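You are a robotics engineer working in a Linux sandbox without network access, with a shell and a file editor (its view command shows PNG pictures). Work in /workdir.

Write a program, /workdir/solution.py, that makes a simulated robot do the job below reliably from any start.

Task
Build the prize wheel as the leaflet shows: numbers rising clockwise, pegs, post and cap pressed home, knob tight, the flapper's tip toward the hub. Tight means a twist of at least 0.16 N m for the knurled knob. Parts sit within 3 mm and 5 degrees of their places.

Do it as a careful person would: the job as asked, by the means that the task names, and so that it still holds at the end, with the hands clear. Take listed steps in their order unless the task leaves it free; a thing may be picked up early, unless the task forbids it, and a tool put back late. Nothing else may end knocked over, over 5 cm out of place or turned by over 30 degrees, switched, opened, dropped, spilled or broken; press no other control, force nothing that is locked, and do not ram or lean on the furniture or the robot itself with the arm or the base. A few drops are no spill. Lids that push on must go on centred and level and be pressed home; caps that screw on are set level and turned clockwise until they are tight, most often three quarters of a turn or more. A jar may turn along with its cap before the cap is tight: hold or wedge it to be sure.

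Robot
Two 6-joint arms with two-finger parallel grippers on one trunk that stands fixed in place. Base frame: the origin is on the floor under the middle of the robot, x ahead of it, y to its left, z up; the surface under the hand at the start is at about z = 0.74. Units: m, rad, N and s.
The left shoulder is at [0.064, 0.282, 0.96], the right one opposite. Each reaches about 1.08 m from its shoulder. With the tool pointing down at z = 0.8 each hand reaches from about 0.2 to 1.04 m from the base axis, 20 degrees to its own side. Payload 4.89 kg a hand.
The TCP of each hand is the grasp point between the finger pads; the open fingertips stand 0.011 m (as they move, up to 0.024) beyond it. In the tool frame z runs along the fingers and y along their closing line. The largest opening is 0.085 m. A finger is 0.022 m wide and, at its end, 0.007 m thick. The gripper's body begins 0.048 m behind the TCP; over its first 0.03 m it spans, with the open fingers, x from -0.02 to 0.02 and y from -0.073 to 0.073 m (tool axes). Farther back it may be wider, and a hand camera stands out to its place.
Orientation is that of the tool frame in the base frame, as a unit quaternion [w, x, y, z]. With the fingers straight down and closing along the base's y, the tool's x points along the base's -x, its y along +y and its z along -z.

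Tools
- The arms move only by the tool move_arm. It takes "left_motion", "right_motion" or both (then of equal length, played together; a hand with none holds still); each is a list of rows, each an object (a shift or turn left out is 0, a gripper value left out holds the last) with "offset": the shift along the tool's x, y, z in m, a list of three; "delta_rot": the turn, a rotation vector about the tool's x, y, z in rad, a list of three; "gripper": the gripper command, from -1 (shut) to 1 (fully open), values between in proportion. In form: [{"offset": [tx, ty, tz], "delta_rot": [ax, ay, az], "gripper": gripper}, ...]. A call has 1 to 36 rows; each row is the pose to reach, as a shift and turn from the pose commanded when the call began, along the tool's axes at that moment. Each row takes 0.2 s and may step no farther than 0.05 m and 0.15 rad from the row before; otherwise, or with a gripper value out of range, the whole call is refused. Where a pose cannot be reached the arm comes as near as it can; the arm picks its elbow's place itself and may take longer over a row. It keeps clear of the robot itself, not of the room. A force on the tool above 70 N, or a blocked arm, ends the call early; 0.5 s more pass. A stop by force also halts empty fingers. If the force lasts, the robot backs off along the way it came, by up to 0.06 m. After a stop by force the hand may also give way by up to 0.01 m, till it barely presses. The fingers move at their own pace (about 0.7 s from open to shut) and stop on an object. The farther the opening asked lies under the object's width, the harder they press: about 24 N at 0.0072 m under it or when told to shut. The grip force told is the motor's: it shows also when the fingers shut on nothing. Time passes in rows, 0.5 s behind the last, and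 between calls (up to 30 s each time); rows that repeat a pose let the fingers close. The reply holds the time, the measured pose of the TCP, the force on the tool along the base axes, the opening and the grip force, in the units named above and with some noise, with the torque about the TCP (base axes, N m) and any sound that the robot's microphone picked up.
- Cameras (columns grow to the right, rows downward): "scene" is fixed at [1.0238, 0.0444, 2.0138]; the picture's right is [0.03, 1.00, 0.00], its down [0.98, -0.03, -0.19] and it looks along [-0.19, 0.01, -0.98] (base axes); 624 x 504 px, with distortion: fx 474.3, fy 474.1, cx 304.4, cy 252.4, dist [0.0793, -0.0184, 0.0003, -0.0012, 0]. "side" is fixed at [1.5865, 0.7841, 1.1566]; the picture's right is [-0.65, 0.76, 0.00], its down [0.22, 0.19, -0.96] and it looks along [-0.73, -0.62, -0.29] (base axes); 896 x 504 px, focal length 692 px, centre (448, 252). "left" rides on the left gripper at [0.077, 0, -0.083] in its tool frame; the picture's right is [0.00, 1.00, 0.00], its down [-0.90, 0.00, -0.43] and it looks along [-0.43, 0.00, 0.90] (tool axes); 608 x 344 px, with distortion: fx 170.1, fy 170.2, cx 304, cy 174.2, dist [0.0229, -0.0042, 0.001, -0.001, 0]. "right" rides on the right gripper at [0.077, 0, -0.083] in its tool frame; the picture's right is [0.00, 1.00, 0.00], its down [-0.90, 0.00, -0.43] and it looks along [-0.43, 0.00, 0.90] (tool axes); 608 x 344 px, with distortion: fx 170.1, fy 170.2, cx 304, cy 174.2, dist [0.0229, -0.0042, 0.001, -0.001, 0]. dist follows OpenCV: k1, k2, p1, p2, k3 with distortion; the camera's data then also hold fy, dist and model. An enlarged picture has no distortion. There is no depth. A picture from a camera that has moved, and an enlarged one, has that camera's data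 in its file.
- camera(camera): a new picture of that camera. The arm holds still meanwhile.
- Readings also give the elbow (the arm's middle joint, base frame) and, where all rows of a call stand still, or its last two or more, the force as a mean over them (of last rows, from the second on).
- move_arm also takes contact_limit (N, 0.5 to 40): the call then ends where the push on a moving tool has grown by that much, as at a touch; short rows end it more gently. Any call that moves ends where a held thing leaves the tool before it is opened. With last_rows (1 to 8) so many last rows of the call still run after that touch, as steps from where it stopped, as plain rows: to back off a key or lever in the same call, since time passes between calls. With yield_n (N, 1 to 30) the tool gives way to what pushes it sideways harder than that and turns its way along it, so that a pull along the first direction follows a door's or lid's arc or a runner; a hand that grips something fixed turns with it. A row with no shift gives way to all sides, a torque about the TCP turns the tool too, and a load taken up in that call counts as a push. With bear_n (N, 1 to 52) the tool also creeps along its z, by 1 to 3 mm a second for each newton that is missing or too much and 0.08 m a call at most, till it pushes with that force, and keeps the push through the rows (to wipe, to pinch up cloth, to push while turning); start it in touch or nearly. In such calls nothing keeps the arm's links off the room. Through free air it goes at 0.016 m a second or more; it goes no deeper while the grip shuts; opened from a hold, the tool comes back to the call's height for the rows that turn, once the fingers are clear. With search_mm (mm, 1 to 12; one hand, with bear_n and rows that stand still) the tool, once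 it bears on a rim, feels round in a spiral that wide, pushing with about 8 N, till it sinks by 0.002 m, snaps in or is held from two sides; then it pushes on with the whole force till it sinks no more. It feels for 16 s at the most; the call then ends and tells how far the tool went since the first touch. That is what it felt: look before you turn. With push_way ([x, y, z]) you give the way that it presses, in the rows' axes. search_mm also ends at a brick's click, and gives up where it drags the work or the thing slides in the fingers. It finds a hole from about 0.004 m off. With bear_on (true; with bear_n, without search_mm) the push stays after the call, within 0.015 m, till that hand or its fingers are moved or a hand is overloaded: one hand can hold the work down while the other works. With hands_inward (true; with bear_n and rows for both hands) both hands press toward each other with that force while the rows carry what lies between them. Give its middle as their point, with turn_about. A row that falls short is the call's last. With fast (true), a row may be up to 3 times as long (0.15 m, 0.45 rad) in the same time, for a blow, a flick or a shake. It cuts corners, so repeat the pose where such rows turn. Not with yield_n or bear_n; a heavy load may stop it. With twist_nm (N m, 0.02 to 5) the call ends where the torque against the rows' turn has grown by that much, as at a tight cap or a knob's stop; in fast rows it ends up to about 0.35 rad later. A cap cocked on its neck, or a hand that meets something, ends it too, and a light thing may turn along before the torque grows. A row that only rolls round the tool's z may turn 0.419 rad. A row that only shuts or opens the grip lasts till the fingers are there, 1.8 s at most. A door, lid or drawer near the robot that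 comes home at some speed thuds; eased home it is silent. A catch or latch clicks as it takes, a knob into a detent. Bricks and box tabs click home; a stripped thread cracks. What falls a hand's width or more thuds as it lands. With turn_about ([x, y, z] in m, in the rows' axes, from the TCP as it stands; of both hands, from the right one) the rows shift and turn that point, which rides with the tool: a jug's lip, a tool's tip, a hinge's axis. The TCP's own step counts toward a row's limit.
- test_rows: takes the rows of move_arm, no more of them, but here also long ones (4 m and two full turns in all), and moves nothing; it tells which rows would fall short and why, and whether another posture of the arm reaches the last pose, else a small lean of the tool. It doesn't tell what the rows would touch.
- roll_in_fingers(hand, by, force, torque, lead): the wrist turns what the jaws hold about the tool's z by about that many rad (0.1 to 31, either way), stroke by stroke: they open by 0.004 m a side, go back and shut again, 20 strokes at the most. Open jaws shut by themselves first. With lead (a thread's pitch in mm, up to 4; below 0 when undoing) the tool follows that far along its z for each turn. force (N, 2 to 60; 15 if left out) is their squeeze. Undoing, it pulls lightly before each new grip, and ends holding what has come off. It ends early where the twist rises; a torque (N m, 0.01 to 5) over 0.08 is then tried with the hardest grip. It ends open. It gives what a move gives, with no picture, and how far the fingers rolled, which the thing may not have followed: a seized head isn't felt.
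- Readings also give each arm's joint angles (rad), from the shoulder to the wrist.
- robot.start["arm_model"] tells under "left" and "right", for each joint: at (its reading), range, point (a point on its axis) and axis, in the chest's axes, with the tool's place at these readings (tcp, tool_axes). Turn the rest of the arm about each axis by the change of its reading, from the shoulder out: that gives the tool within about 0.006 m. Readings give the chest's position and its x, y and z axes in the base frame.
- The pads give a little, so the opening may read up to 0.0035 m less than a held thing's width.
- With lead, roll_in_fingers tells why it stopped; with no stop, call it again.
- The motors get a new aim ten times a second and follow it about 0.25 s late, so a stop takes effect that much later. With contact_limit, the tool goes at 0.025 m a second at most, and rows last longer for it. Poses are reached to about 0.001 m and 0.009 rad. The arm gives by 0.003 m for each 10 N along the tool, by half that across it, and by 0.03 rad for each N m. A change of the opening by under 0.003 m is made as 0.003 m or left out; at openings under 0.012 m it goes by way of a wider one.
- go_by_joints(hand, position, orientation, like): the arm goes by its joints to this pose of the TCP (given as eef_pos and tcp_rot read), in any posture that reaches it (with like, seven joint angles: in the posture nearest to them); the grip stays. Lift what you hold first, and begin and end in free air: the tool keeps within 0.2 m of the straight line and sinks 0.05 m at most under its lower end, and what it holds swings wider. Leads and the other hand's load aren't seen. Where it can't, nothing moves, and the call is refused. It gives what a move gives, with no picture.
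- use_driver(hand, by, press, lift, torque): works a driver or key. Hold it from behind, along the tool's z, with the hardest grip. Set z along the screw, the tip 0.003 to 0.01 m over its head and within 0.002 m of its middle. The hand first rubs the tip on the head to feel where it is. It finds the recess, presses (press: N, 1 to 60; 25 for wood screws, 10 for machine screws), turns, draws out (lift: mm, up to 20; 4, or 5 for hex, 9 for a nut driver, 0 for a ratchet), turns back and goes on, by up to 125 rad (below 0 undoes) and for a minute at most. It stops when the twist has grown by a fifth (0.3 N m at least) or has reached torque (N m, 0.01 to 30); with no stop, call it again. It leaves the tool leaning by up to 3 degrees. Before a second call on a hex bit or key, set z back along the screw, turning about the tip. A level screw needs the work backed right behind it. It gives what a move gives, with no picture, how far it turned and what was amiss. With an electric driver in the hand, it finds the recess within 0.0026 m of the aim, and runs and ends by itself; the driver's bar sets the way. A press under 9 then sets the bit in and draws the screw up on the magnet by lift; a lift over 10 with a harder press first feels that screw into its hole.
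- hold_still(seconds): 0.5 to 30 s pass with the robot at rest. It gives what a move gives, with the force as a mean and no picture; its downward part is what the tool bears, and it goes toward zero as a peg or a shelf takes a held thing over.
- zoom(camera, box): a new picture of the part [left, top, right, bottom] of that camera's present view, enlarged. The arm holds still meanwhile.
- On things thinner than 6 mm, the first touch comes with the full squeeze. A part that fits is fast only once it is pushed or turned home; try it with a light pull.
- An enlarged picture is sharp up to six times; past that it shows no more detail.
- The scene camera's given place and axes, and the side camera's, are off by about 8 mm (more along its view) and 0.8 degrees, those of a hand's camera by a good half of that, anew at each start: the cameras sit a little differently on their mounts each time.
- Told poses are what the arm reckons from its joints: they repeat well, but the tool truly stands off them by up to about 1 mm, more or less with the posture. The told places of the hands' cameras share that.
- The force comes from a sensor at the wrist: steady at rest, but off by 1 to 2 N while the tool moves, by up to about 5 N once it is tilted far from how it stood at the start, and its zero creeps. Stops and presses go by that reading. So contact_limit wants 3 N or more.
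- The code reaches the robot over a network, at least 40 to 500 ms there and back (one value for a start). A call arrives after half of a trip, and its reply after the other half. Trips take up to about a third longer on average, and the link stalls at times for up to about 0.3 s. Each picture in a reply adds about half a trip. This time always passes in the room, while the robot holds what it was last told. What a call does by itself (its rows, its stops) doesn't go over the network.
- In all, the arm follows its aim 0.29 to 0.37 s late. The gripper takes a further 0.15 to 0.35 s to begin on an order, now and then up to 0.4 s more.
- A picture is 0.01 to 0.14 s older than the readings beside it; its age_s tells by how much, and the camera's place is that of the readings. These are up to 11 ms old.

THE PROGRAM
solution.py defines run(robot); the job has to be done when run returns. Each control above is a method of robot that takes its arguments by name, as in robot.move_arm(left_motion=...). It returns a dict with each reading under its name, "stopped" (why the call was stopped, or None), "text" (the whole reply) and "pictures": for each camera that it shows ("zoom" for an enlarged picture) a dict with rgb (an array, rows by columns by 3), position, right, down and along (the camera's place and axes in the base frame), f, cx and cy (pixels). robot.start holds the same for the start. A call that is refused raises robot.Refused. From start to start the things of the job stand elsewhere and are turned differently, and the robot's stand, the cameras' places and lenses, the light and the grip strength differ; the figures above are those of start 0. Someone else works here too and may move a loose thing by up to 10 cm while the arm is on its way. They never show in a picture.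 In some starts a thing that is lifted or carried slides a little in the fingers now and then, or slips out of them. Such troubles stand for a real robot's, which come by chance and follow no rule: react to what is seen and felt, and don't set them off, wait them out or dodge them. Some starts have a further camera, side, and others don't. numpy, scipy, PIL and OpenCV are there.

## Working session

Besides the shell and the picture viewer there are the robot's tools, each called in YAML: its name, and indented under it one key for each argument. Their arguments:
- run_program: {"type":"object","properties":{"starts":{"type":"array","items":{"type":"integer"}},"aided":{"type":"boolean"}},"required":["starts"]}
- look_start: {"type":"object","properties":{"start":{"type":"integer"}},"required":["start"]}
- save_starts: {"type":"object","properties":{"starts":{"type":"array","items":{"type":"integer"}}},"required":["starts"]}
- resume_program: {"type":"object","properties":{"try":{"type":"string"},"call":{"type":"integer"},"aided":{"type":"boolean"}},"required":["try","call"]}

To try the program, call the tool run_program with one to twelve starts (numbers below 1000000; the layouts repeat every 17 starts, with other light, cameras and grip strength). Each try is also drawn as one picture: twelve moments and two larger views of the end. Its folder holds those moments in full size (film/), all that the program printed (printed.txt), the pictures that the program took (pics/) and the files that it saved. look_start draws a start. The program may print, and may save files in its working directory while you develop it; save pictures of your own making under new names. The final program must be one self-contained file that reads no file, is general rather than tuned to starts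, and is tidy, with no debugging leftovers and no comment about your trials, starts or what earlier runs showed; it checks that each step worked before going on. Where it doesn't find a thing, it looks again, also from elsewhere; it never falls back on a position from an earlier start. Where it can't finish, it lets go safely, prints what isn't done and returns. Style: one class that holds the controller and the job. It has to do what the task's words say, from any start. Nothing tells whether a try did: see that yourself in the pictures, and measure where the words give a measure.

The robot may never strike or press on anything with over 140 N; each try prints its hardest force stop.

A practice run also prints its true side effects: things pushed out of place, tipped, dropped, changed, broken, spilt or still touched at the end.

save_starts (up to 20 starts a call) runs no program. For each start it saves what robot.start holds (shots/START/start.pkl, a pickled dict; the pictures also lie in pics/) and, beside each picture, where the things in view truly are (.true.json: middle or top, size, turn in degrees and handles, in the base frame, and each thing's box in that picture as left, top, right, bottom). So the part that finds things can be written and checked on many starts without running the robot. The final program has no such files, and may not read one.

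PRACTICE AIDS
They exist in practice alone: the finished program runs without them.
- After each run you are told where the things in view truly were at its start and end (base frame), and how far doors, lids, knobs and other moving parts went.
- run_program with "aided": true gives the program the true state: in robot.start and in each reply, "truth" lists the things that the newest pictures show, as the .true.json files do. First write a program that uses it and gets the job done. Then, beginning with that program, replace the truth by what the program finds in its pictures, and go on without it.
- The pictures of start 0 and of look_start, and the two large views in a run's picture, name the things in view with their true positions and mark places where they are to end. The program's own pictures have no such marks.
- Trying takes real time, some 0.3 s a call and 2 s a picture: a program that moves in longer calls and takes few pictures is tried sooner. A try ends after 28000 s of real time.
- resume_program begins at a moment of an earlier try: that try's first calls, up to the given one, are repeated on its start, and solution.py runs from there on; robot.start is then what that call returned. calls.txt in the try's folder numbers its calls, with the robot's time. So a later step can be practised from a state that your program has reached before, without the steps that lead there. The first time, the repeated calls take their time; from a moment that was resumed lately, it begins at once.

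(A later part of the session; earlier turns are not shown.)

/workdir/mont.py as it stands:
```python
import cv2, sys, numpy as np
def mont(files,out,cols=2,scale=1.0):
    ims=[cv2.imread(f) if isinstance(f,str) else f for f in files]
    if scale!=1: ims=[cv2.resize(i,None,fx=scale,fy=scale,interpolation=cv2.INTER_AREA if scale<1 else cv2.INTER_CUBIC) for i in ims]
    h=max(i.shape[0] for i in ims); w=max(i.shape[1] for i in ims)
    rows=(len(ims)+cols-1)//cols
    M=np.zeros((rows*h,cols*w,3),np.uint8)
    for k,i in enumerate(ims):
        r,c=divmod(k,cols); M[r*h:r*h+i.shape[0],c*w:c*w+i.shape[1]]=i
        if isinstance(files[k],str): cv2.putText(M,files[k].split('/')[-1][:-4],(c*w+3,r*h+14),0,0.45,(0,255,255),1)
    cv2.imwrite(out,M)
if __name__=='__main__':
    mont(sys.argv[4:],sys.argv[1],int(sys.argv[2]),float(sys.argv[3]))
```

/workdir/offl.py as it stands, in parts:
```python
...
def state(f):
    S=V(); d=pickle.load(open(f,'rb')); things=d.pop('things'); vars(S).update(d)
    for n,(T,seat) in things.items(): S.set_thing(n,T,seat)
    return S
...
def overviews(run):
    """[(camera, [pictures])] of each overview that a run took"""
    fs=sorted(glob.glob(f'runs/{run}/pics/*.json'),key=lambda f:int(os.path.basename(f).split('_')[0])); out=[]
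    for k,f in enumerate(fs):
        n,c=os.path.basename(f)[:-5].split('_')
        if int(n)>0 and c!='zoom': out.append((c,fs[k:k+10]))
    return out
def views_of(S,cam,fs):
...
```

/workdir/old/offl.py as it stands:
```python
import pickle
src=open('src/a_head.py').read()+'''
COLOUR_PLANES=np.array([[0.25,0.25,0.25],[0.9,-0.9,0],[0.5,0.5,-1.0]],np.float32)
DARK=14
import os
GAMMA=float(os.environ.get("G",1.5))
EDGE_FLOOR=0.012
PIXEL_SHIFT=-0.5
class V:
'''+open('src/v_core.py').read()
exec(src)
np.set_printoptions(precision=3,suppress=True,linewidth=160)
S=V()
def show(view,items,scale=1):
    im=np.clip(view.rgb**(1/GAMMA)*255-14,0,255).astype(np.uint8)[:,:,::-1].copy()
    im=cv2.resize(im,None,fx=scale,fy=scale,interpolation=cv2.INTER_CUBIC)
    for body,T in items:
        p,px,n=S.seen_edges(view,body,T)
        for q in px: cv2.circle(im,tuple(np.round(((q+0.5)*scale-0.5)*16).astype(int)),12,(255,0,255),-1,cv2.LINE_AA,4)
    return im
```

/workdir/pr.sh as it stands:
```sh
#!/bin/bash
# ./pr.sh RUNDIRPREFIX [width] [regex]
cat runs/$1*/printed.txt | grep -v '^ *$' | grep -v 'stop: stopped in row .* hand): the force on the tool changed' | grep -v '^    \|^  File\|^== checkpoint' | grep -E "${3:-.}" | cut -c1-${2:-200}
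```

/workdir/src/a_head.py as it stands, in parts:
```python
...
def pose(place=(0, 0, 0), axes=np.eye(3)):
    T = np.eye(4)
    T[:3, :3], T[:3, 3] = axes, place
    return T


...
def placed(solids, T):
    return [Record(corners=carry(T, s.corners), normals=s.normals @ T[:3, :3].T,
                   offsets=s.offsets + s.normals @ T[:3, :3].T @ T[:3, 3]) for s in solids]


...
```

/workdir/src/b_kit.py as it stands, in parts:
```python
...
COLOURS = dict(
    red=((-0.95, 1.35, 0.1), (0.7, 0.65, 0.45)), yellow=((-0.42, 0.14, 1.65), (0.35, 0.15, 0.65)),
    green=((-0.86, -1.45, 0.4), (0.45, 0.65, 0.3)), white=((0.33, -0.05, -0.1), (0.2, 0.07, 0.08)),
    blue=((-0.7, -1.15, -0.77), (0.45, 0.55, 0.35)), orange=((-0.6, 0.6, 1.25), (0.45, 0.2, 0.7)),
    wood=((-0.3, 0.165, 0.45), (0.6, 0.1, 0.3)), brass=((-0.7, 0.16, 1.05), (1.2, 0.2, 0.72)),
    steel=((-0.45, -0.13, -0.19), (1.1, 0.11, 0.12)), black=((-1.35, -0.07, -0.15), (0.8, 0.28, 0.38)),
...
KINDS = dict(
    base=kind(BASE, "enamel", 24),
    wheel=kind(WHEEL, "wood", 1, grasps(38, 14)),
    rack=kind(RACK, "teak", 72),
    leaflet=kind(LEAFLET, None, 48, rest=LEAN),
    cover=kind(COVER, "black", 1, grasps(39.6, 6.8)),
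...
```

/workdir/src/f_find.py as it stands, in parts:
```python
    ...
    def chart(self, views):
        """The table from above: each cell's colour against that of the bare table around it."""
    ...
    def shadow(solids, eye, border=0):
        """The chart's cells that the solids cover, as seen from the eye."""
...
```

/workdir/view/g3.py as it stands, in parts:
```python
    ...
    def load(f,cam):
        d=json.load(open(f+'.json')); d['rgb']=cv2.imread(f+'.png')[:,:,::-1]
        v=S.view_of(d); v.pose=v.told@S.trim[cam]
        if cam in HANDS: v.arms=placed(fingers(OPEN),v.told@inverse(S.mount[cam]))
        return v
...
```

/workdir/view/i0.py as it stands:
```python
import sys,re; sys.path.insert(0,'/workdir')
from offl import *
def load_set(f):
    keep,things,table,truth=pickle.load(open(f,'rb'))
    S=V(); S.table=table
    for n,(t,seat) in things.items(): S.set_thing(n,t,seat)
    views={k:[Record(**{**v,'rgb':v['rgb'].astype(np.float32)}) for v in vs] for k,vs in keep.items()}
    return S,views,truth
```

View /tmp/m.png

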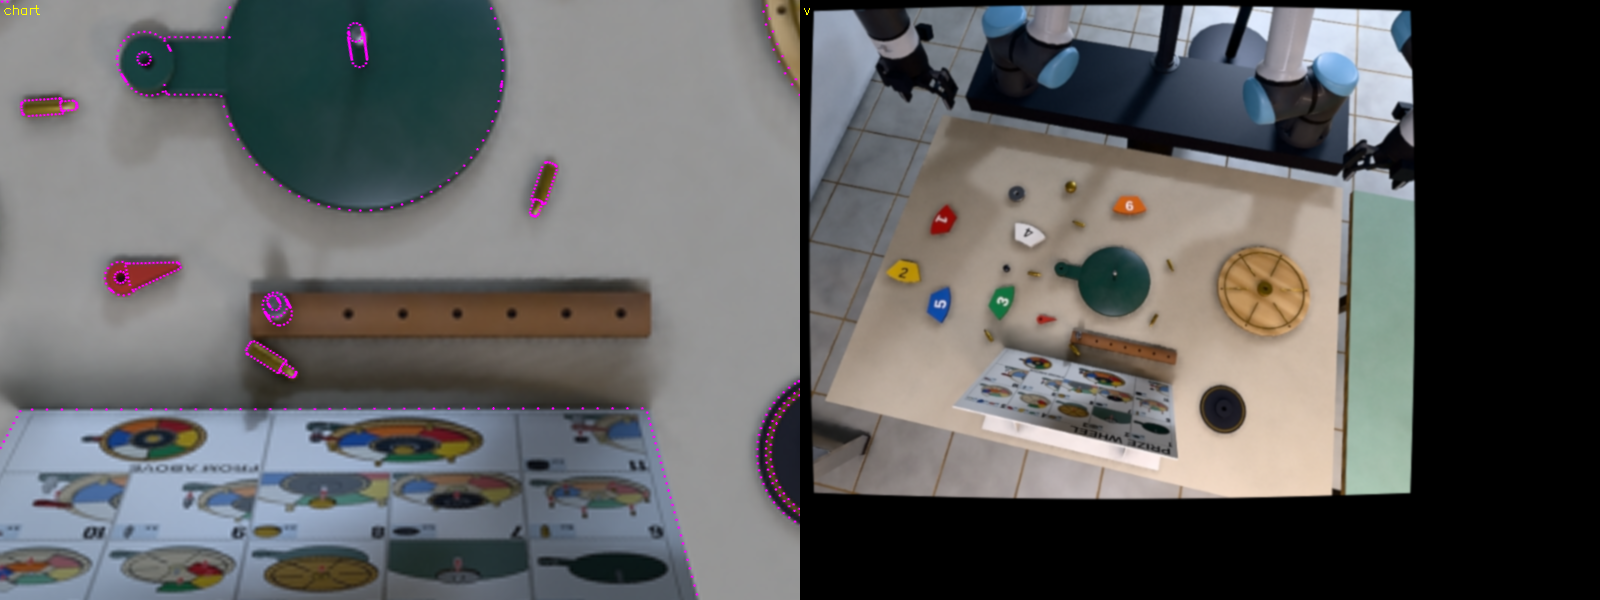

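```bash
cd /workdir && cat t_find.py | head -50; ls shots | wc -l; ls shots | tr '\n' ' '; cat t_truth.py | head -30
```

```text
from offl import *
def report(tag,S,t):
    out=[]
    for n in KINDS:
        c=[(x[3]+0.5*x[2],x[2],x[3],x[4]) for x in S.notes if x[0]=='find' and x[1]==n]
        if not c: continue
        c.sort(key=lambda x:-x[0]); b=c[0]
        rest=[x for x in c[1:] if norm((x[3]-b[3])[:2,3])>0.045]
        if b[0]<1.85: out.append('%s %.2f/%.2f'%(n[:3]+n[-1],b[1],b[2]))
        if rest and rest[0][0]>1.55 and not(n in PEGS[:5]): out.append('[2nd %s %.2f/%.2f]'%(n[:3]+n[-1],*rest[0][1:3]))
    print(tag,'%.1fs'%(time.time()-t),S.missing(KINDS),' '.join(out),flush=True)
for a in sys.argv[1:] or map(str,range(17)):
    if '_' not in a:
        S=V(); views=[S.view_of(d['pic']) for d in pickle.load(open(f'survey/{a}.pkl','rb'))]
        for v in views: v.arms=[x for h in HANDS for x in placed(HAND,PARKED[h])]
        t=time.time(); S.chart_things(views,list(KINDS)); report(a,S,t)
        G=pickle.load(open(f'survey/found{a}.pkl','rb'))
        for n,th in S.things.items():
            d=min(norm((G[m]-th.T)[:2,3]) for m in (PEGS if n in PEGS else [n]) if m in G)
            if d>0.004: print('   differs',n,d)
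    else:
        S=state(sorted(glob.glob(f'runs/{a}/state*.pkl'))[1]); cam,fs=overviews(a)[1]; S.notes=[]
        t=time.time(); S.chart_things(views_of(S,cam,fs),[n for n in KINDS if n!='base']); report(a,S,t)
17
0 1 10 11 12 13 14 15 16 2 3 4 5 6 7 8 9 # compare found poses with the truth after a similarity fit; save corrected layouts
from offl import *
TR=pickle.load(open('truth.pkl','rb'))
names={'thrust bearing':'bearing','wooden wheel':'wheel','hub cover':'cover','red flapper':'flapper',**{f'{c} segment':f'segment {k+1}' for k,c in enumerate('red yellow green white blue orange'.split())}}
for s in range(17):
    F=pickle.load(open(f'survey/found{s}.pkl','rb'))
    a=[];b=[]
    for t in TR[s]:
        n=names.get(t['name'])
        if n and n!='flapper':
            T=F[n]@shift(-0.0008 if 'seg' in n else 0); a.append(complex(*T[:2,3])); b.append(complex(*t['centre'][:2]))
    a=np.array(a);b=np.array(b); k,*_=np.linalg.lstsq(np.c_[a,np.ones(len(a))],b,rcond=None)
    G={}
    for n,T in F.items():
        z=complex(*T[:2,3])*k[0]+k[1]; G[n]=nudged(T,np.r_[z.real-T[0,3],z.imag-T[1,3],0,0,0,np.angle(k[0])])
    out=[]
    for t in TR[s]:
        n=names.get(t['name'])
        if n is None:
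            d,n=min((norm(carry(G[n],np.array([0,0,.018]))[:2]-t['centre'][:2]),n) for n in G if 'peg' in n)
            e=wrap(np.arctan2(G[n][1,2],G[n][0,2])-t['yaw']*DEG)/DEG
        else:
            d=norm(carry(G[n],np.array([0.0147 if n=='flapper' else 0,0,0]))[:2]-t['centre'][:2])
            e=wrap(heading(G[n])-(t['yaw']+{'seg':-90,'fla':180,'whe':30}.get(n[:3],0))*DEG,60*DEG if n=='wheel' else 2*np.pi)/DEG if n[:3] in('seg','fla','whe') else 0
        if d>0.003 or abs(e)>4: out.append('%s %.1fmm %.0fdeg'%(n,d*1000,e))
    rel=lambda n:np.r_[(inverse(G['base'])@G[n])[:2,3]*1000,wrap(heading(G[n])-heading(G['base']))/DEG].round()
    print(s,'base',G['base'][:2,3],round(heading(G['base'])/DEG),'rack',rel('rack'),'post',rel('post')[:2],'leaf',rel('leaflet'),out)
    pickle.dump(G,open(f'survey/layout{s}.pkl','wb'))
```

```bash
cd /workdir && cat > view/r3.py <<'EOF'
from i0 import *
seen=set(); out={}
for d in sorted(glob.glob('runs/*_start*'))[::-1]:
    run=os.path.basename(d); n=int(run.split('start')[1])
    st=sorted(glob.glob(d+'/state*.pkl'))
    if n in seen or len(st)<2 or not st[0].endswith('0001.pkl'): continue
    try:
        S=state(st[1]); ov=overviews(run); cam,fs=ov[1]
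        if cam!='scene': continue
        ch=S.chart(views_of(S,cam,fs))
    except Exception as e: print(run,repr(e)[:50]); continue
    seen.add(n)
    G=pickle.load(open(f'survey/layout{n%17}.pkl','rb')); eye=ch.views[0].pose[:3,3]; row={}
    for name,T in G.items():
        if name=='leaflet': continue
        m=S.shadow(placed(KINDS[name].body.solids,T),eye); m=cv2.erode(np.uint8(m),np.ones((3,3),np.uint8))>0
        if m.any(): row[name]=np.median(ch.tones[m],0)
    out[n]=row
    pickle.dump(dict(tones=ch.tones.astype(np.float16),free=ch.free,limits=ch.limits),open(f'/tmp/chart{n}.pkl','wb'))
    print(run,row['rack'],row['base'],row['wheel'],flush=True)
pickle.dump(out,open('view/tones.pkl','wb'))
for name in row:
    a=np.array([r[name] for r in out.values() if name in r]); mid,sp=COLOURS[KINDS[name].colour]
    like=1/(1+(((a-mid)/sp)**2).sum(-1)**2)
    print('%-10s'%name,'min',a.min(0),'med',np.median(a,0),'max',a.max(0),'like',np.sort(like)[:4])
EOF
python3 view/r3.py
```

```text
039_start179 [-0.565  0.227  0.196] [-1.193 -0.652  0.117] [-0.386  0.18   0.576]
039_start177 [-0.6    0.243  0.141] [-1.089 -0.592 -0.025] [-0.271  0.175  0.422]
039_start176 [-0.603  0.252  0.144] [-1.179 -0.757 -0.001] [-0.348  0.173  0.416]
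039_start175 [-0.454  0.173  0.064] [-0.974 -0.482 -0.013] [-0.219  0.157  0.31 ]
039_start174 [-0.5    0.207  0.092] [-1.14  -0.594  0.027] [-0.266  0.17   0.399]
039_start173 [-0.553  0.249  0.142] [-1.131 -0.722 -0.008] [-0.25   0.168  0.371]
039_start171 [-0.758  0.331  0.35 ] [-1.149 -0.72  -0.005] [-0.258  0.163  0.333]
039_start170 [-0.512  0.208  0.056] [-1.059 -0.701 -0.043] [-0.224  0.164  0.349]
038_start60 [-0.507  0.209  0.082] [-1.114 -0.662 -0.006] [-0.377  0.184  0.492]
038_start43 [-0.569  0.223  0.145] [-1.043 -0.528 -0.003] [-0.361  0.182  0.504]
038_start128 [-0.561  0.23   0.125] [-1.03  -0.518 -0.031] [-0.377  0.187  0.48 ]
038_start111 [-0.476  0.188  0.086] [-1.063 -0.479  0.023] [-0.375  0.179  0.479]
033_start94 [-0.394  0.159  0.027] [-1.018 -0.499 -0.031] [-0.353  0.177  0.422]
033_start36 [-0.557  0.236  0.15 ] [-1.091 -0.545 -0.002] [-0.358  0.176  0.441]
032_start3 [-0.543  0.224  0.07 ] [-1.109 -0.666 -0.027] [-0.231  0.158  0.322]
032_start2 [-0.579  0.241  0.153] [-1.055 -0.523 -0.011] [-0.37   0.179  0.458]
032_start1 [-0.458  0.182  0.042] [-1.062 -0.624 -0.038] [-0.237  0.161  0.305]
032_start0 [-0.558  0.24   0.131] [-1.084 -0.624 -0.007] [-0.251  0.17   0.398]
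030_start80 [-0.488  0.201  0.086] [-1.106 -0.604  0.014] [-0.232  0.158  0.334]
030_start77 [-0.602  0.26   0.164] [-1.14  -0.689 -0.008] [-0.367  0.188  0.529]
030_start74 [-0.68   0.283  0.259] [-1.226 -0.776  0.046] [-0.353  0.173  0.437]
030_start71 [-0.715  0.318  0.256] [-1.166 -0.888 -0.026] [-0.29   0.18   0.439]
029_start33 [-0.601  0.251  0.164] [-1.184 -0.756  0.011] [-0.329  0.17   0.405]
029_start32 [-0.432  0.172  0.071] [-1.076 -0.503  0.05 ] [-0.409  0.181  0.532]
029_start31 [-0.596  0.251  0.119] [-1.142 -0.776 -0.03 ] [-0.254  0.178  0.418]
028_start45 [-0.751  0.237  0.12 ] [-1.087 -0.677 -0.037] [-0.305  0.174  0.39 ]
028_start30 [-0.644  0.222  0.129] [-0.947 -0.36  -0.003] [-0.213  0.157  0.308]
028_start29 [-0.404  0.163  0.025] [-0.958 -0.439 -0.029] [-0.246  0.165  0.406]
027_start28 [-0.635  0.187  0.04 ] [-0.93  -0.415 -0.055] [-0.27   0.161  0.32 ]
027_start27 [-0.463  0.185  0.084] [-1.036 -0.428  0.021] [-0.211  0.158  0.328]
027_start26 [-0.478  0.193  0.083] [-1.15  -0.607  0.039] [-0.358  0.175  0.472]
027_start25 [-0.464  0.187  0.054] [-1.016 -0.511 -0.004] [-0.293  0.171  0.433]
020_start24 [-0.594  0.249  0.146] [-1.115 -0.666 -0.011] [-0.269  0.178  0.446]
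020_start23 [-0.579  0.248  0.161] [-1.204 -0.787  0.016] [-0.382  0.18   0.478]
020_start22 [-0.464  0.169  0.061] [-0.927 -0.409 -0.016] [-0.23   0.163  0.343]
020_start21 [-0.541  0.223  0.126] [-1.046 -0.49   0.008] [-0.291  0.179  0.466]
019_start20 [-0.429  0.167  0.009] [-0.991 -0.606 -0.062] [-0.201  0.153  0.274]
019_start19 [-0.395  0.16   0.017] [-0.95  -0.459 -0.063] [-0.365  0.176  0.394]
019_start18 [-0.452  0.182  0.037] [-1.054 -0.671 -0.035] [-0.262  0.17   0.367]
019_start17 [-0.51  0.21  0.06] [-1.024 -0.64  -0.041] [-0.24   0.17   0.383]
base       min [-1.226 -0.888 -0.063] med [-1.08  -0.606 -0.008] max [-0.927 -0.36   0.117] like [0.831 0.897 0.934 0.949]
wheel      min [-0.409  0.153  0.274] med [-0.281  0.173  0.411] max [-0.201  0.188  0.576] like [0.869 0.94  0.942 0.945]
rack       min [-0.758  0.159  0.009] med [-0.548  0.222  0.105] max [-0.394  0.331  0.35 ] like [0.273 0.596 0.762 0.771]
cover      min [-1.52  -0.168 -0.292] med [-1.157 -0.007 -0.17 ] max [-0.773  0.1    0.098] like [0.624 0.672 0.759 0.784]
segment 1  min [-1.117  1.184 -0.188] med [-0.994  1.577  0.013] max [-0.701  1.845  0.269] like [0.669 0.678 0.76  0.771]
segment 2  min [-0.465  0.127  1.131] med [-0.412  0.141  1.723] max [-0.242  0.154  1.872] like [0.567 0.606 0.645 0.966]
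segment 3  min [-0.901 -1.639  0.357] med [-0.844 -1.561  0.399] max [-0.778 -1.233  0.431] like [0.974 0.992 0.993 0.993]
segment 4  min [ 0.284 -0.064 -0.137] med [ 0.338 -0.053 -0.102] max [ 0.391 -0.047 -0.085] like [0.942 0.98  0.982 0.989]
segment 5  min [-0.736 -1.298 -0.818] med [-0.691 -1.189 -0.779] max [-0.612 -0.854 -0.749] like [0.902 0.965 0.984 0.993]
segment 6  min [-0.673  0.539  0.455] med [-0.598  0.608  1.318] max [-0.293  0.626  1.448] like [0.226 0.561 0.819 0.988]
post       min [-0.862 -0.057 -0.13 ] med [-0.657 -0.003 -0.038] max [-0.352  0.086  0.107] like [0.01  0.012 0.013 0.017]
bearing    min [-0.968 -0.213 -0.238] med [-0.6   -0.08  -0.161] max [ 0.207 -0.049 -0.115] like [0.545 0.569 0.631 0.633]
knob       min [-1.041  0.173  1.13 ] med [-0.916  0.188  1.261] max [-0.797  0.204  1.374] like [0.93  0.935 0.947 0.951]
flapper    min [-1.094  0.998 -0.011] med [-0.901  1.161  0.183] max [-0.752  1.345  0.343] like [0.795 0.875 0.895 0.899]
cap        min [-1.906 -0.294 -0.344] med [-1.51  -0.135 -0.258] max [-1.331 -0.027 -0.094] like [0.457 0.464 0.601 0.668]
peg 1      min [-1.028  0.067  0.318] med [-0.591  0.159  0.833] max [-0.094  0.214  1.125] like [0.362 0.578 0.598 0.656]
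peg 2      min [-0.99   0.082  0.361] med [-0.679  0.156  0.849] max [-0.304  0.201  1.311] like [0.458 0.545 0.635 0.673]
peg 3      min [-1.07   0.065  0.4  ] med [-0.632  0.161  0.854] max [-0.159  0.207  1.214] like [0.401 0.507 0.702 0.74 ]
peg 4      min [-1.166  0.101  0.433] med [-0.782  0.168  0.807] max [-0.258  0.244  1.272] like [0.523 0.552 0.682 0.686]
peg 5      min [-1.154  0.059  0.356] med [-0.55   0.124  0.676] max [-0.083  0.193  1.2  ] like [0.39  0.407 0.42  0.44 ]
peg 6      min [-1.005  0.051  0.284] med [-0.463  0.118  0.651] max [-0.13   0.177  0.991] like [0.319 0.353 0.37  0.395]
```

```bash
cd /workdir && ./pr.sh 039_start176 170 | sed -n '/^\[359 /,/^\[457 /p' | grep -v 'stop:'; ./pr.sh 039_start176 170 'plan|Setback|DROP|laid' | tail -22;  ls runs/039_start176/state* | tr '\n' ' ' | sed 's/runs\/039_start176\///g'
```

```text
[359 580s] locate wheel 0.9269 (789.3 -140.0 31.7 h-32.7 t0.0) v071
[359 580s] plan peg 4 left  tilt 25 w10 cost 1.7 turn 0 
[363 591s] locate peg 4 0.9604 (741.6 125.7 4.8 h-156.8 t90.0) v072
[365 594s] at grasp [-0.6   0.22  0.16  5.29 -1.03  0.65] [0.1 0.1 0. ]
[366 595s] grip 0.0099 0.01 [ 0.   0.1 -0.2]
[369 602s] locate wheel 0.9119 (788.7 -140.1 31.7 h-33.1 t0.0) v073
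[371 605s] load peg 4 0.8955 (697.6 -80.7 50.6 h-77.7 t2.1) v074 [ 0.7   0.18  0.24 -0.05 -0.25  2.64]
[372 607s] down peg 4 5.272 [ 0.4 -0.8  2. ] [ 0.65 -0.24  5.15 -4.71 -3.05 -0.92]
[375 610s] locate wheel 0.9259 (789.7 -140.9 31.5 h-33.1 t0.0) v075
[376 610s] inspect peg 4 0.5274 (697.0 -82.9 39.6 h-33.1 t1.8) v076 [ 0.06 -2.07  6.13 12.52 28.73 -0.  ]
[378 614s] locate wheel 0.8504 (790.2 -141.3 31.3 h-32.8 t0.0) v077
[379 614s] inspect peg 4 0.4617 (698.7 -83.5 37.5 h-32.8 t1.9) v078 [  1.21  -0.9    4.14 -33.16  -0.1    0.  ]
Setback: the peg 4 isn't in its seat.
[382 620s] work wheel 0.9596 (789.7 -140.4 31.4 h-32.8 t0.0)
[383 620s] locate leaflet 0.9723 (560.9 -119.9 0.1 h0.2 t61.0) v079
[393 620s] seek ['peg 6'] left
[403 620s] plan peg 4 left  tilt 45 w10 cost 0.7 turn 0 
[405 635s] locate peg 4 0.7607 (662.2 -98.6 4.8 h92.6 t90.0) v080
[405 635s] locate rack 0.7577 (625.9 -196.7 -0.1 h90.9 t0.0) v081
[405 635s] plan peg 3 right  tilt 0 w36 cost 3.0 turn 0 [ 0.72 -0.32]
[408 644s] locate peg 3 0.9144 (616.8 -24.2 4.8 h-126.1 t90.0) v082
[408 644s] locate rack 0.7433 (627.3 -198.4 0.0 h90.9 t0.0) v083
[410 647s] at grasp [ 0.5  -0.34  0.65 -1.9   0.62 -0.07] [0.7 0.9 0.4]
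[411 650s] grip 0.036 0.036 [0.5 1.1 0.3]
[414 658s] laid peg 3 -0.6051
[416 661s] plan peg 3 right  tilt 45 w10 cost 0.5 turn 0 
[418 665s] locate peg 3 0.9792 (721.3 -320.0 4.8 h-30.7 t90.0) v084
[420 668s] at grasp [ 0.33 -0.12  0.02  2.63  1.87 -4.82] [0.4 0.  0. ]
[421 669s] grip 0.0096 0.01 [ 0.3 -0.8  0.4]
[425 678s] locate wheel 0.9132 (789.7 -139.4 31.8 h-32.5 t0.0) v085
[427 680s] load peg 3 0.8274 (785.0 -249.3 52.7 h132.5 t2.2) v086 [ 0.33  0.32 -0.24 -0.27  0.29 -1.71]
[428 682s] down peg 3 2.604 [0.2 1.1 1.5] [ 0.19  0.89  2.58  2.08 -1.05  2.13]
[431 684s] locate wheel 0.9496 (790.0 -138.9 32.0 h-32.7 t0.0) v087
[432 684s] inspect peg 3 0.9697 (784.8 -247.8 38.4 h-32.7 t1.9) v088 [-0.17  0.26  4.31 32.13 -7.73 -0.  ]
[432 684s] plan post right  tilt 0 w16 cost 2.5 turn 0 [0.64 0.09]
[435 691s] locate post 0.9014 (624.7 -85.1 15.1 h90.9 t0.0) v089
[435 691s] locate rack 0.5845 (627.1 -198.0 0.0 h90.9 t0.0) v090
[437 695s] at grasp [ 0.08  0.33  0.01  5.67  2.81 -0.04] [-0.3 -1.   1. ]
[438 696s] grip 0.0159 0.016 [-0.1 -1.   0.7]
[441 701s] laid post 12.87
Setback: no hand can take the peg 4.
[446 710s] work wheel 0.9194 (789.8 -139.7 32.1 h-32.7 t0.0)
[447 710s] locate leaflet 0.9522 (560.9 -120.0 0.1 h0.2 t61.0) v091
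[457 710s] seek ['post', 'peg 6'] left
[856 980s] plan peg 4 left  tilt 25 w10 cost 1.2 turn 0 
Setback: no hand can take the peg 4.
[939 1042s] plan peg 4 left  tilt 45 w10 cost 1.9 turn 0 
Setback: no hand can take the peg 6.
[1037 1122s] plan peg 6 right rough tilt 0 w10 cost 4.2 turn 0 [ 0.59 -0.61]
[1039 1128s] plan peg 6 left rough tilt -15 w10 cost 12.8 turn 0 [0.71 0.05]
Setback: no hand can take the peg 6.
[1122 1182s] plan peg 6 left rough tilt -15 w10 cost 12.7 turn 0 [0.71 0.03]
[1125 1194s] plan peg 6 left rough tilt -15 w10 cost 6.2 turn 0 [0.63 0.11]
[1127 1196s] plan peg 6 left rough tilt -15 w10 cost 7.0 turn 0 [0.44 0.17]
[1129 1198s] plan peg 6 left rough tilt 0 w10 cost 5.0 turn 0 [0.56 0.18]
[1131 1200s] plan peg 6 left rough tilt -15 w10 cost 6.2 turn 0 [0.63 0.11]
[1133 1202s] plan peg 6 left rough tilt -15 w10 cost 13.2 turn 0 [0.65 0.21]
Setback: the peg 6 isn't where it was.
[1215 1248s] plan peg 6 left rough tilt 0 w10 cost 5.5 turn 0 [0.65 0.21]
Setback: the peg 6 isn't where it was.
Setback: no hand can take the peg 6.
Setback: no hand can take the peg 6.
Setback: no hand can take the peg 6.
Setback: no hand can take the peg 6.
Setback: no hand can take the peg 6.
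Setback: no hand can take the peg 6.
state0001.pkl state0063.pkl state0078.pkl state0094.pkl state0111.pkl state0130.pkl state0140.pkl state0162.pkl state0177.pkl state0193.pkl state0204.pkl state0221.pkl state0244.pkl state0259.pkl state0276.pkl state0291.pkl state0303.pkl state0325.pkl state0335.pkl state0350.pkl state0359.pkl state0403.pkl state0405.pkl state0416.pkl state0432.pkl state0443.pkl state0522.pkl state0524.pkl state0607.pkl state0610.pkl state0613.pkl state0692.pkl state0695.pkl state0774.pkl state0777.pkl state0856.pkl state0859.pkl state0939.pkl state0958.pkl state1037.pkl state1039.pkl state1042.pkl state1122.pkl state1125.pkl state1127.pkl state1129.pkl state1131.pkl state1133.pkl state1215.pkl state1298.pkl state1377.pkl state1456.pkl state1535.pkl state1614.pkl state1694.pkl 
```

View /workdir/runs/039_start176/film.png

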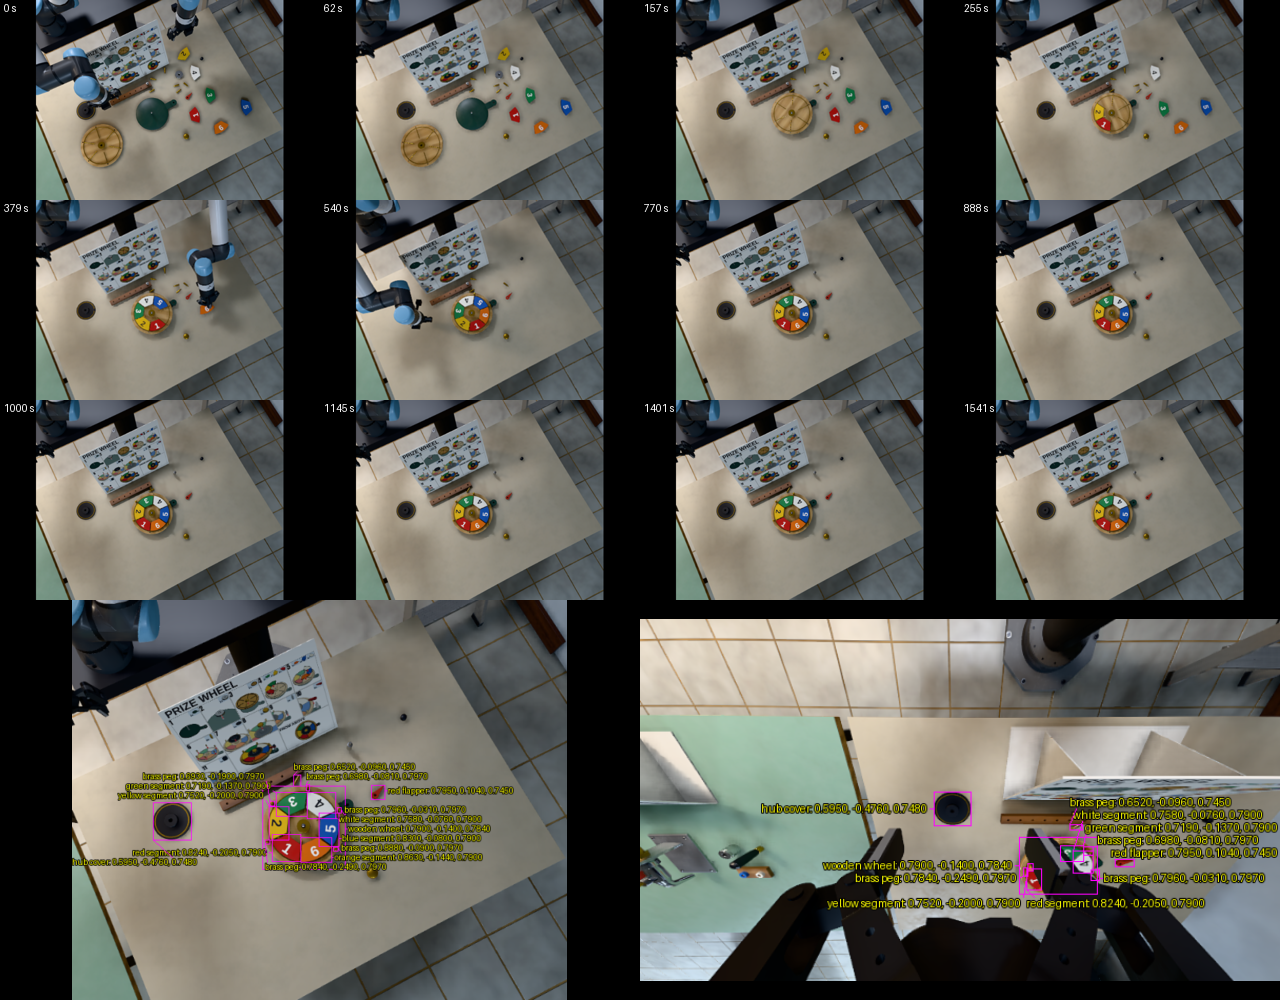

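```bash
cd /workdir && python3 mont.py /tmp/m.png 3 1 runs/039_start176/v07[3-8]*.jpg runs/039_start176/v080*.jpg runs/039_start176/v088*.jpg runs/039_start176/v089*.jpg; grep -h "inspect peg" runs/039*/printed.txt runs/033*/printed.txt runs/02[789]*/printed.txt | awk '{print $6}' | sort -n | head -30 | tr '\n' ' '; grep -h "inspect peg" runs/039*/printed.txt runs/033*/printed.txt runs/02[789]*/printed.txt | wc -l
```

```text
0.2759 0.3925 0.3998 0.4617 0.4989 0.5274 0.5843 0.6129 0.6431 0.6565 0.6756 0.6781 0.702 0.7135 0.7197 0.7373 0.7419 0.7419 0.7601 0.769 0.7712 0.7836 0.7851 0.7959 0.7995 0.8019 0.8019 0.8023 0.8028 0.8039 362
```

View /tmp/m.png

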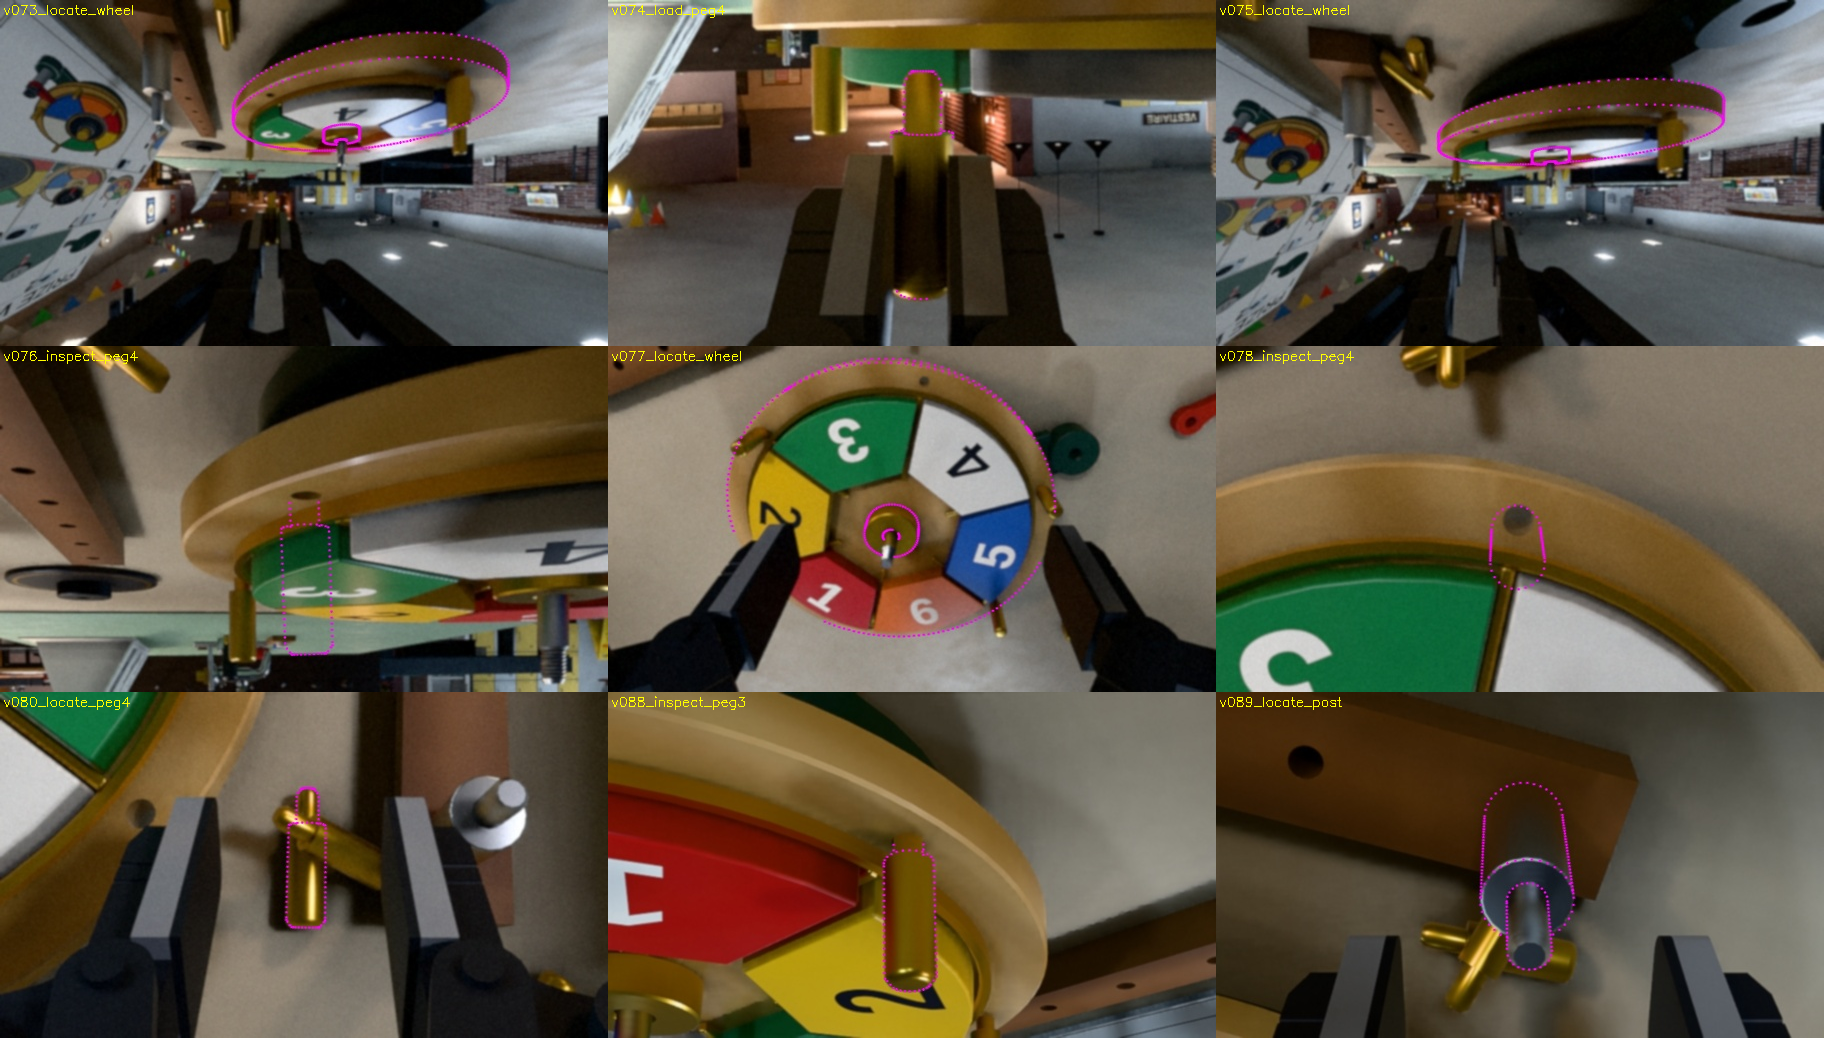

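```bash
cd /workdir && python3 - <<'EOF'
import glob,re,numpy as np
rows=[]
for f in sorted(glob.glob('runs/0[23]*/printed.txt')):
    L=open(f).read().splitlines(); tilt=None
    for k,l in enumerate(L):
        m=re.search(r'plan peg \d (\w+) +tilt (-?\d+) w(\d+)',l)
        if m: tilt=m.groups()
        m=re.search(r'(down|searched) peg \d ([-0-9.e]+) \[(.*?)\]',l)
        if m:
            nxt=[x for x in L[k+1:k+14] if re.search('inspect peg|down peg|searched peg|Setback',x)]
            ins=re.search(r'inspect peg \d ([0-9.]+) .*\[(.*)\]',nxt[0]) if nxt else None
            rows.append((float(m[2]),m[1],f[5:17],tilt,m[3],(ins[1],ins[2].split()[2]) if ins else nxt and nxt[0][:40]))
rows.sort(key=lambda r:r[0]); print(len(rows)); print(np.histogram([r[0] for r in rows],np.arange(-4,11))[0])
for r in rows:
    if r[0]>3.6 or (isinstance(r[5],tuple) and float(r[5][0])<0.7): print(r)
EOF
```

```text
130
[ 0  1  0  0  0  5 55 50  8  7  0  0  2  1]
(-2.474, 'down', '029_start60/', ('left', '35', '10'), ' 0.2 -0.5  1.9', ('0.5843', '6.74'))
(3.636, 'down', '039_start179', ('right', '45', '10'), '0.6 0.8 1.8', ('0.842', '4.79'))
(3.711, 'down', '033_start36/', ('left', '45', '10'), ' 0.4 -0.6  1.3', ('0.9358', '4.08'))
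(3.774, 'down', '029_start33/', ('right', '25', '10'), '0.3 0.8 1.5', ('0.9169', '4.11'))
(3.824, 'down', '028_start45/', ('left', '25', '10'), '-0.1 -0.7  1. ', ('0.8687', '4.72'))
(3.847, 'down', '033_start36/', ('right', '45', '10'), '0.7 0.8 1.6', ('0.9297', '6.36'))
(3.861, 'down', '039_start171', ('right', '45', '10'), '-0.3  0.1  2. ', ('0.8875', '4.91'))
(3.876, 'down', '029_start31/', ('left', '45', '10'), '0.  0.  1.9', ('0.9676', '4.57'))
(3.884, 'down', '039_start175', ('right', '25', '10'), '0.4 1.  1.6', ('0.9312', '4.34'))
(3.901, 'down', '039_start176', ('left', '25', '10'), ' 0.5 -0.5  1. ', ('0.9011', '4.47'))
(3.949, 'down', '027_start28/', ('right', '45', '10'), '0.3 0.5 1.4', ('0.8962', '4.96'))
(3.951, 'down', '028_start30/', ('left', '45', '10'), ' 0.2 -0.3  1.1', ('0.8593', '4.86'))
(3.969, 'down', '029_start60/', ('left', '45', '10'), '0.1 0.  1.9', ('0.8754', '4.86'))
(4.044, 'down', '027_start28/', ('right', '45', '10'), ' 0.4 -0.3  1.1', ('0.9313', '3.6'))
(4.095, 'down', '039_start171', ('right', '45', '10'), ' 0.9 -0.7  1. ', ('0.875', '4.3'))
(4.115, 'down', '027_start28/', ('right', '45', '10'), ' 0.  -0.7  0.7', ('0.9102', '4.57'))
(4.349, 'down', '028_start29/', ('left', '25', '10'), ' 1.  -0.2  1.8', ('0.702', '5.44'))
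(4.502, 'down', '039_start179', ('right', '35', '10'), '-0.7  1.3  1.6', ('0.9039', '5.19'))
(4.537, 'down', '028_start29/', ('right', '45', '10'), '0.3 2.8 2.5', ('0.8612', '4.42'))
(4.672, 'down', '033_start94/', ('right', '45', '10'), '-0.2  1.   1.3', ('0.9552', '4.88'))
(4.679, 'down', '028_start45/', ('right', '45', '10'), '0.  2.  1.4', ('0.9371', '4.34'))
(5.001, 'down', '033_start36/', ('right', '25', '10'), ' 0.1 -1.3  1.4', ('0.9634', '5.06'))
(5.085, 'down', '029_start60/', ('right', '45', '10'), '-0.1  2.1  2. ', ('0.3925', '8.45'))
(5.272, 'down', '039_start176', ('left', '25', '10'), ' 0.4 -0.8  2. ', ('0.5274', '6.13'))
(5.439, 'searched', '039_start173', ('right', '35', '10'), ' 0.1 -0.2  3. ', ('0.4989', '1.96'))
(5.627, 'down', '029_start32/', ('left', '35', '10'), ' 1.5 -1.4 -0.2', ('0.804', '5.86'))
(5.65, 'down', '029_start60/', ('right', '45', '10'), '-0.9  0.1 -1. ', ('0.8983', '5.09'))
(5.845, 'down', '033_start94/', ('right', '35', '10'), '-0.2  2.9 -0.3', ('0.8785', '5.99'))
(8.687, 'down', '029_start60/', ('left', '35', '10'), '-0.4 -0.1 -0.2', '[333 508s] down peg 6 -2.474 [ 0.2 -0.5 ')
(8.94, 'down', '039_start173', ('right', '45', '10'), ' 0.   0.4 -1.1', '[208 399s] down peg 6 2.965 [0.  0.2 1.8')
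(9.581, 'down', '039_start173', ('right', '35', '10'), '-0.3  0.1  1.8', '[247 477s] down peg 2 10.87 [ 0.1 -0.2  ')
(10.87, 'down', '039_start173', ('right', '35', '10'), ' 0.1 -0.2  2.6', '[250 498s] searched peg 2 5.439 [ 0.1 -0')
```

```bash
cd /workdir && ./pr.sh 039_start173 170 | sed -n '/^\[19[0-9] .*plan/,/^\[275 /p' | grep -v 'stop:' | head -60; ./pr.sh 029_start60 170 | grep -B8 -A6 'down peg . 5.085'
```

```text
[191 364s] plan peg 6 right  tilt 45 w10 cost 0.4 turn 0 
[193 372s] locate peg 6 0.8 (526.3 58.0 4.9 h81.2 t90.0) v047
[193 372s] locate rack 0.8891 (524.9 -99.4 -0.0 h90.0 t0.0) v048
[193 372s] locate cap 1 (566.7 55.4 -0.0 h0.0 t0.0) v049
[195 376s] at grasp [ 0.46  0.01  0.2   3.96 -1.94 -1.26] [-0.3  0.4  1. ]
[196 378s] grip 0.0101 0.01 [-1.4  0.2  1.5]
[199 385s] locate wheel 0.908 (691.5 -38.2 31.4 h90.2 t0.0) v050
[201 388s] load peg 6 0.7118 (597.7 -93.2 51.7 h74.7 t1.8) v051 [ 0.18 -0.75 -0.06 -0.17  0.63 14.65]
[202 390s] down peg 6 8.94 [ 0.   0.4 -1.1] [ 0.31 -0.25  8.98 -0.63  3.9  -1.8 ]
[205 394s] locate wheel 0.8657 (691.6 -38.1 31.2 h90.3 t0.0) v052
[207 396s] load peg 6 0.7745 (597.6 -92.2 50.9 h74.7 t2.1) v053 [-0.14  0.57  0.4   0.27 -0.64 -4.74]
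[208 399s] down peg 6 2.965 [0.  0.2 1.8] [-0.09  0.04  2.83  4.64 -5.25  1.55]
[211 402s] locate wheel 0.857 (691.8 -38.1 31.3 h90.1 t0.0) v054
[212 402s] inspect peg 6 0.9416 (597.5 -93.7 38.3 h90.1 t1.9) v055 [ -0.76  -0.26   5.01 -32.18  -4.29  -0.  ]
[212 402s] plan peg 3 left  tilt 35 w10 cost 0.4 turn 0 
[215 412s] locate peg 3 0.9398 (609.3 177.1 4.9 h-46.5 t90.0) v056
[215 412s] locate knob 1 (673.7 186.4 -0.0 h0.0 t0.0) v057
[217 416s] at grasp [-0.15  0.8  -0.51  0.08 -0.45 -1.01] [ 0.2 -0.6  0.6]
[218 418s] grip 0.0101 0.01 [ 0.5 -0.6  0.6]
[221 425s] locate wheel 0.8845 (690.2 -40.7 31.5 h90.2 t0.0) v058
[223 428s] load peg 3 0.8701 (688.9 68.5 51.2 h-60.1 t1.8) v059 [ 0.47 -0.12  0.26 -0.29  0.24 15.95]
[224 431s] down peg 3 3.448 [ 0.2 -0.7  0.9] [ 0.31 -0.52  3.48  5.14 -6.56 -2.39]
[227 435s] locate wheel 0.8736 (690.1 -41.5 31.7 h90.1 t0.0) v060
[228 435s] inspect peg 3 0.9121 (690.8 66.7 38.2 h90.1 t1.6) v061 [-1.21 -0.83  4.49  7.76 26.06  0.  ]
[228 435s] plan peg 2 right  tilt 35 w10 cost 1.1 turn 0 
[232 448s] locate peg 2 0.9723 (610.0 -319.4 4.8 h-154.1 t90.0) v062
[234 452s] at grasp [ 0.48  0.5  -0.47  6.36  1.91 -4.26] [ 0.1 -0.3 -0.2]
[235 454s] grip 0.0101 0.01 [ 0.9 -1.3  1.6]
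[238 462s] locate wheel 0.8894 (691.2 -42.2 32.1 h90.3 t0.0) v063
[240 466s] load peg 2 0.7811 (595.8 11.7 50.8 h-75.6 t3.3) v064 [ 1.13 -0.81  0.9  -0.41 -0.08 31.3 ]
[241 468s] down peg 2 9.581 [-0.3  0.1  1.8] [ -1.66   0.01   9.49  -0.37 -15.26  -4.78]
[244 471s] locate wheel 0.9436 (691.4 -41.7 32.5 h90.2 t0.0) v065
[246 475s] load peg 2 0.744 (596.1 12.6 54.1 h-75.2 t1.9) v066 [-1.24 -0.17 -0.92 -0.11 -0.1   1.27]
[247 477s] down peg 2 10.87 [ 0.1 -0.2  2.6] [-1.    0.64 10.9   0.33  3.52 -2.39]
[250 498s] searched peg 2 5.439 [ 0.1 -0.2  3. ] [-1.2   2.74  5.3  -7.55  4.33 19.17]
[254 503s] locate wheel 0.9444 (691.3 -41.3 32.7 h87.5 t0.0) v067
[255 503s] inspect peg 2 0.4989 (601.1 19.8 36.7 h87.5 t0.6) v068 [ 2.39 -1.97  1.96  7.32  7.78  0.  ]
[257 509s] locate wheel 0.8606 (690.3 -41.1 32.2 h88.0 t0.0) v069
[258 509s] inspect peg 2 0.3998 (598.2 16.9 42.4 h88.0 t1.8) v070 [ 0.04 -0.72  8.2  30.74 -3.11  0.  ]
Setback: the peg 2 isn't in its seat.
[260 515s] work wheel 0.9198 (690.4 -40.7 32.2 h88.0 t0.0)
[261 515s] locate leaflet 0.9881 (460.7 -18.6 0.0 h-0.5 t61.0) v071
[271 515s] seek ['post'] left
[281 515s] seek ['post'] right
[291 515s] seek ['post'] [0.69 0.16 0.74]
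[302 547s] seek ['post'] [ 0.49 -0.04  0.74]
[313 558s] seek ['post'] [ 0.69 -0.24  0.74]
[324 567s] seek ['post'] [ 0.89 -0.04  0.74]
[335 578s] plan peg 2 left  tilt 25 w10 cost 1.2 turn 0 
[337 589s] locate peg 2 0.901 (574.8 122.2 4.8 h-66.4 t90.0) v072
[337 589s] locate cap 0 (566.1 56.6 -0.0 h0.0 t0.0) v073
[339 593s] at grasp [ 0.59  0.26  0.72  2.14 -1.69 -1.08] [0.  0.2 0. ]
[340 595s] grip 0.0097 0.01 [0.  0.1 0.4]
[343 602s] locate wheel 0.9469 (690.4 -40.4 32.1 h87.6 t0.0) v074
[345 606s] load peg 2 0.8909 (598.9 17.4 51.5 h-77.5 t2.5) v075 [ 0.28  0.06  0.12 -0.07  0.24  8.12]
[346 609s] down peg 2 1.847 [0.6 0.  1.1] [ 0.5   0.65  1.75 -2.36 -7.31 -1.52]
[349 613s] locate wheel 0.922 (690.8 -40.5 31.9 h87.5 t0.0) v076
[350 613s] inspect peg 2 0.8883 (597.8 21.0 36.2 h87.5 t1.2) v077 [  2.71   0.78   2.3  -18.94   7.87  -0.  ]
[350 613s] plan peg 4 right  tilt 15 w10 cost 3.0 turn 0 [0.52 0.24]
[353 623s] locate peg 4 0.7827 (509.2 -96.3 4.8 h-161.9 t90.0) v078
[254 405s] locate wheel 0.8717 (840.6 -138.3 31.9 h-32.4 t0.0) v052
[255 405s] inspect peg 3 0.8056 (834.7 -248.2 40.0 h-32.4 t1.6) v053 [-0.73 -1.17  6.08 27.18  5.58 -0.  ]
[255 405s] plan peg 2 right  tilt 45 w10 cost 0.5 turn 0 
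[258 412s] locate peg 2 0.9942 (661.9 -435.7 4.9 h-112.3 t90.0) v054
[260 415s] at grasp [-0.2  -0.16  0.01 -3.78  4.01 -5.73] [ 0.5 -0.2 -0.5]
[261 416s] grip 0.0099 0.01 [ 0.9 -0.1 -0.3]
[264 423s] locate wheel 0.8334 (841.4 -141.0 32.2 h-33.2 t0.0) v055
[266 425s] load peg 2 0.4908 (848.1 -32.7 50.7 h-48.6 t1.7) v056 [ 0.79  0.22  1.29 -0.43 -0.53 19.93]
[267 427s] down peg 2 5.085 [-0.1  2.1  2. ] [ 0.16  0.82  5.05 -1.77 -0.08 -2.27]
[270 430s] locate wheel 0.8879 (841.6 -141.7 32.2 h-34.3 t0.0) v057
[271 430s] inspect peg 2 0.3925 (848.3 -34.5 42.7 h-34.3 t1.5) v058 [ -0.21  -2.39   8.45 -26.17  -3.45   0.  ]
[273 434s] locate wheel 0.9569 (841.4 -140.4 32.0 h-34.2 t0.0) v059
[274 434s] inspect peg 2 0.2759 (850.3 -33.0 33.9 h-34.1 t1.9) v060 [ 1.77 -0.87 -0.06 28.78 15.97 -0.  ]
Setback: the peg 2 isn't in its seat.
[277 439s] work wheel 0.8754 (841.0 -140.5 32.0 h-34.2 t0.0)
```

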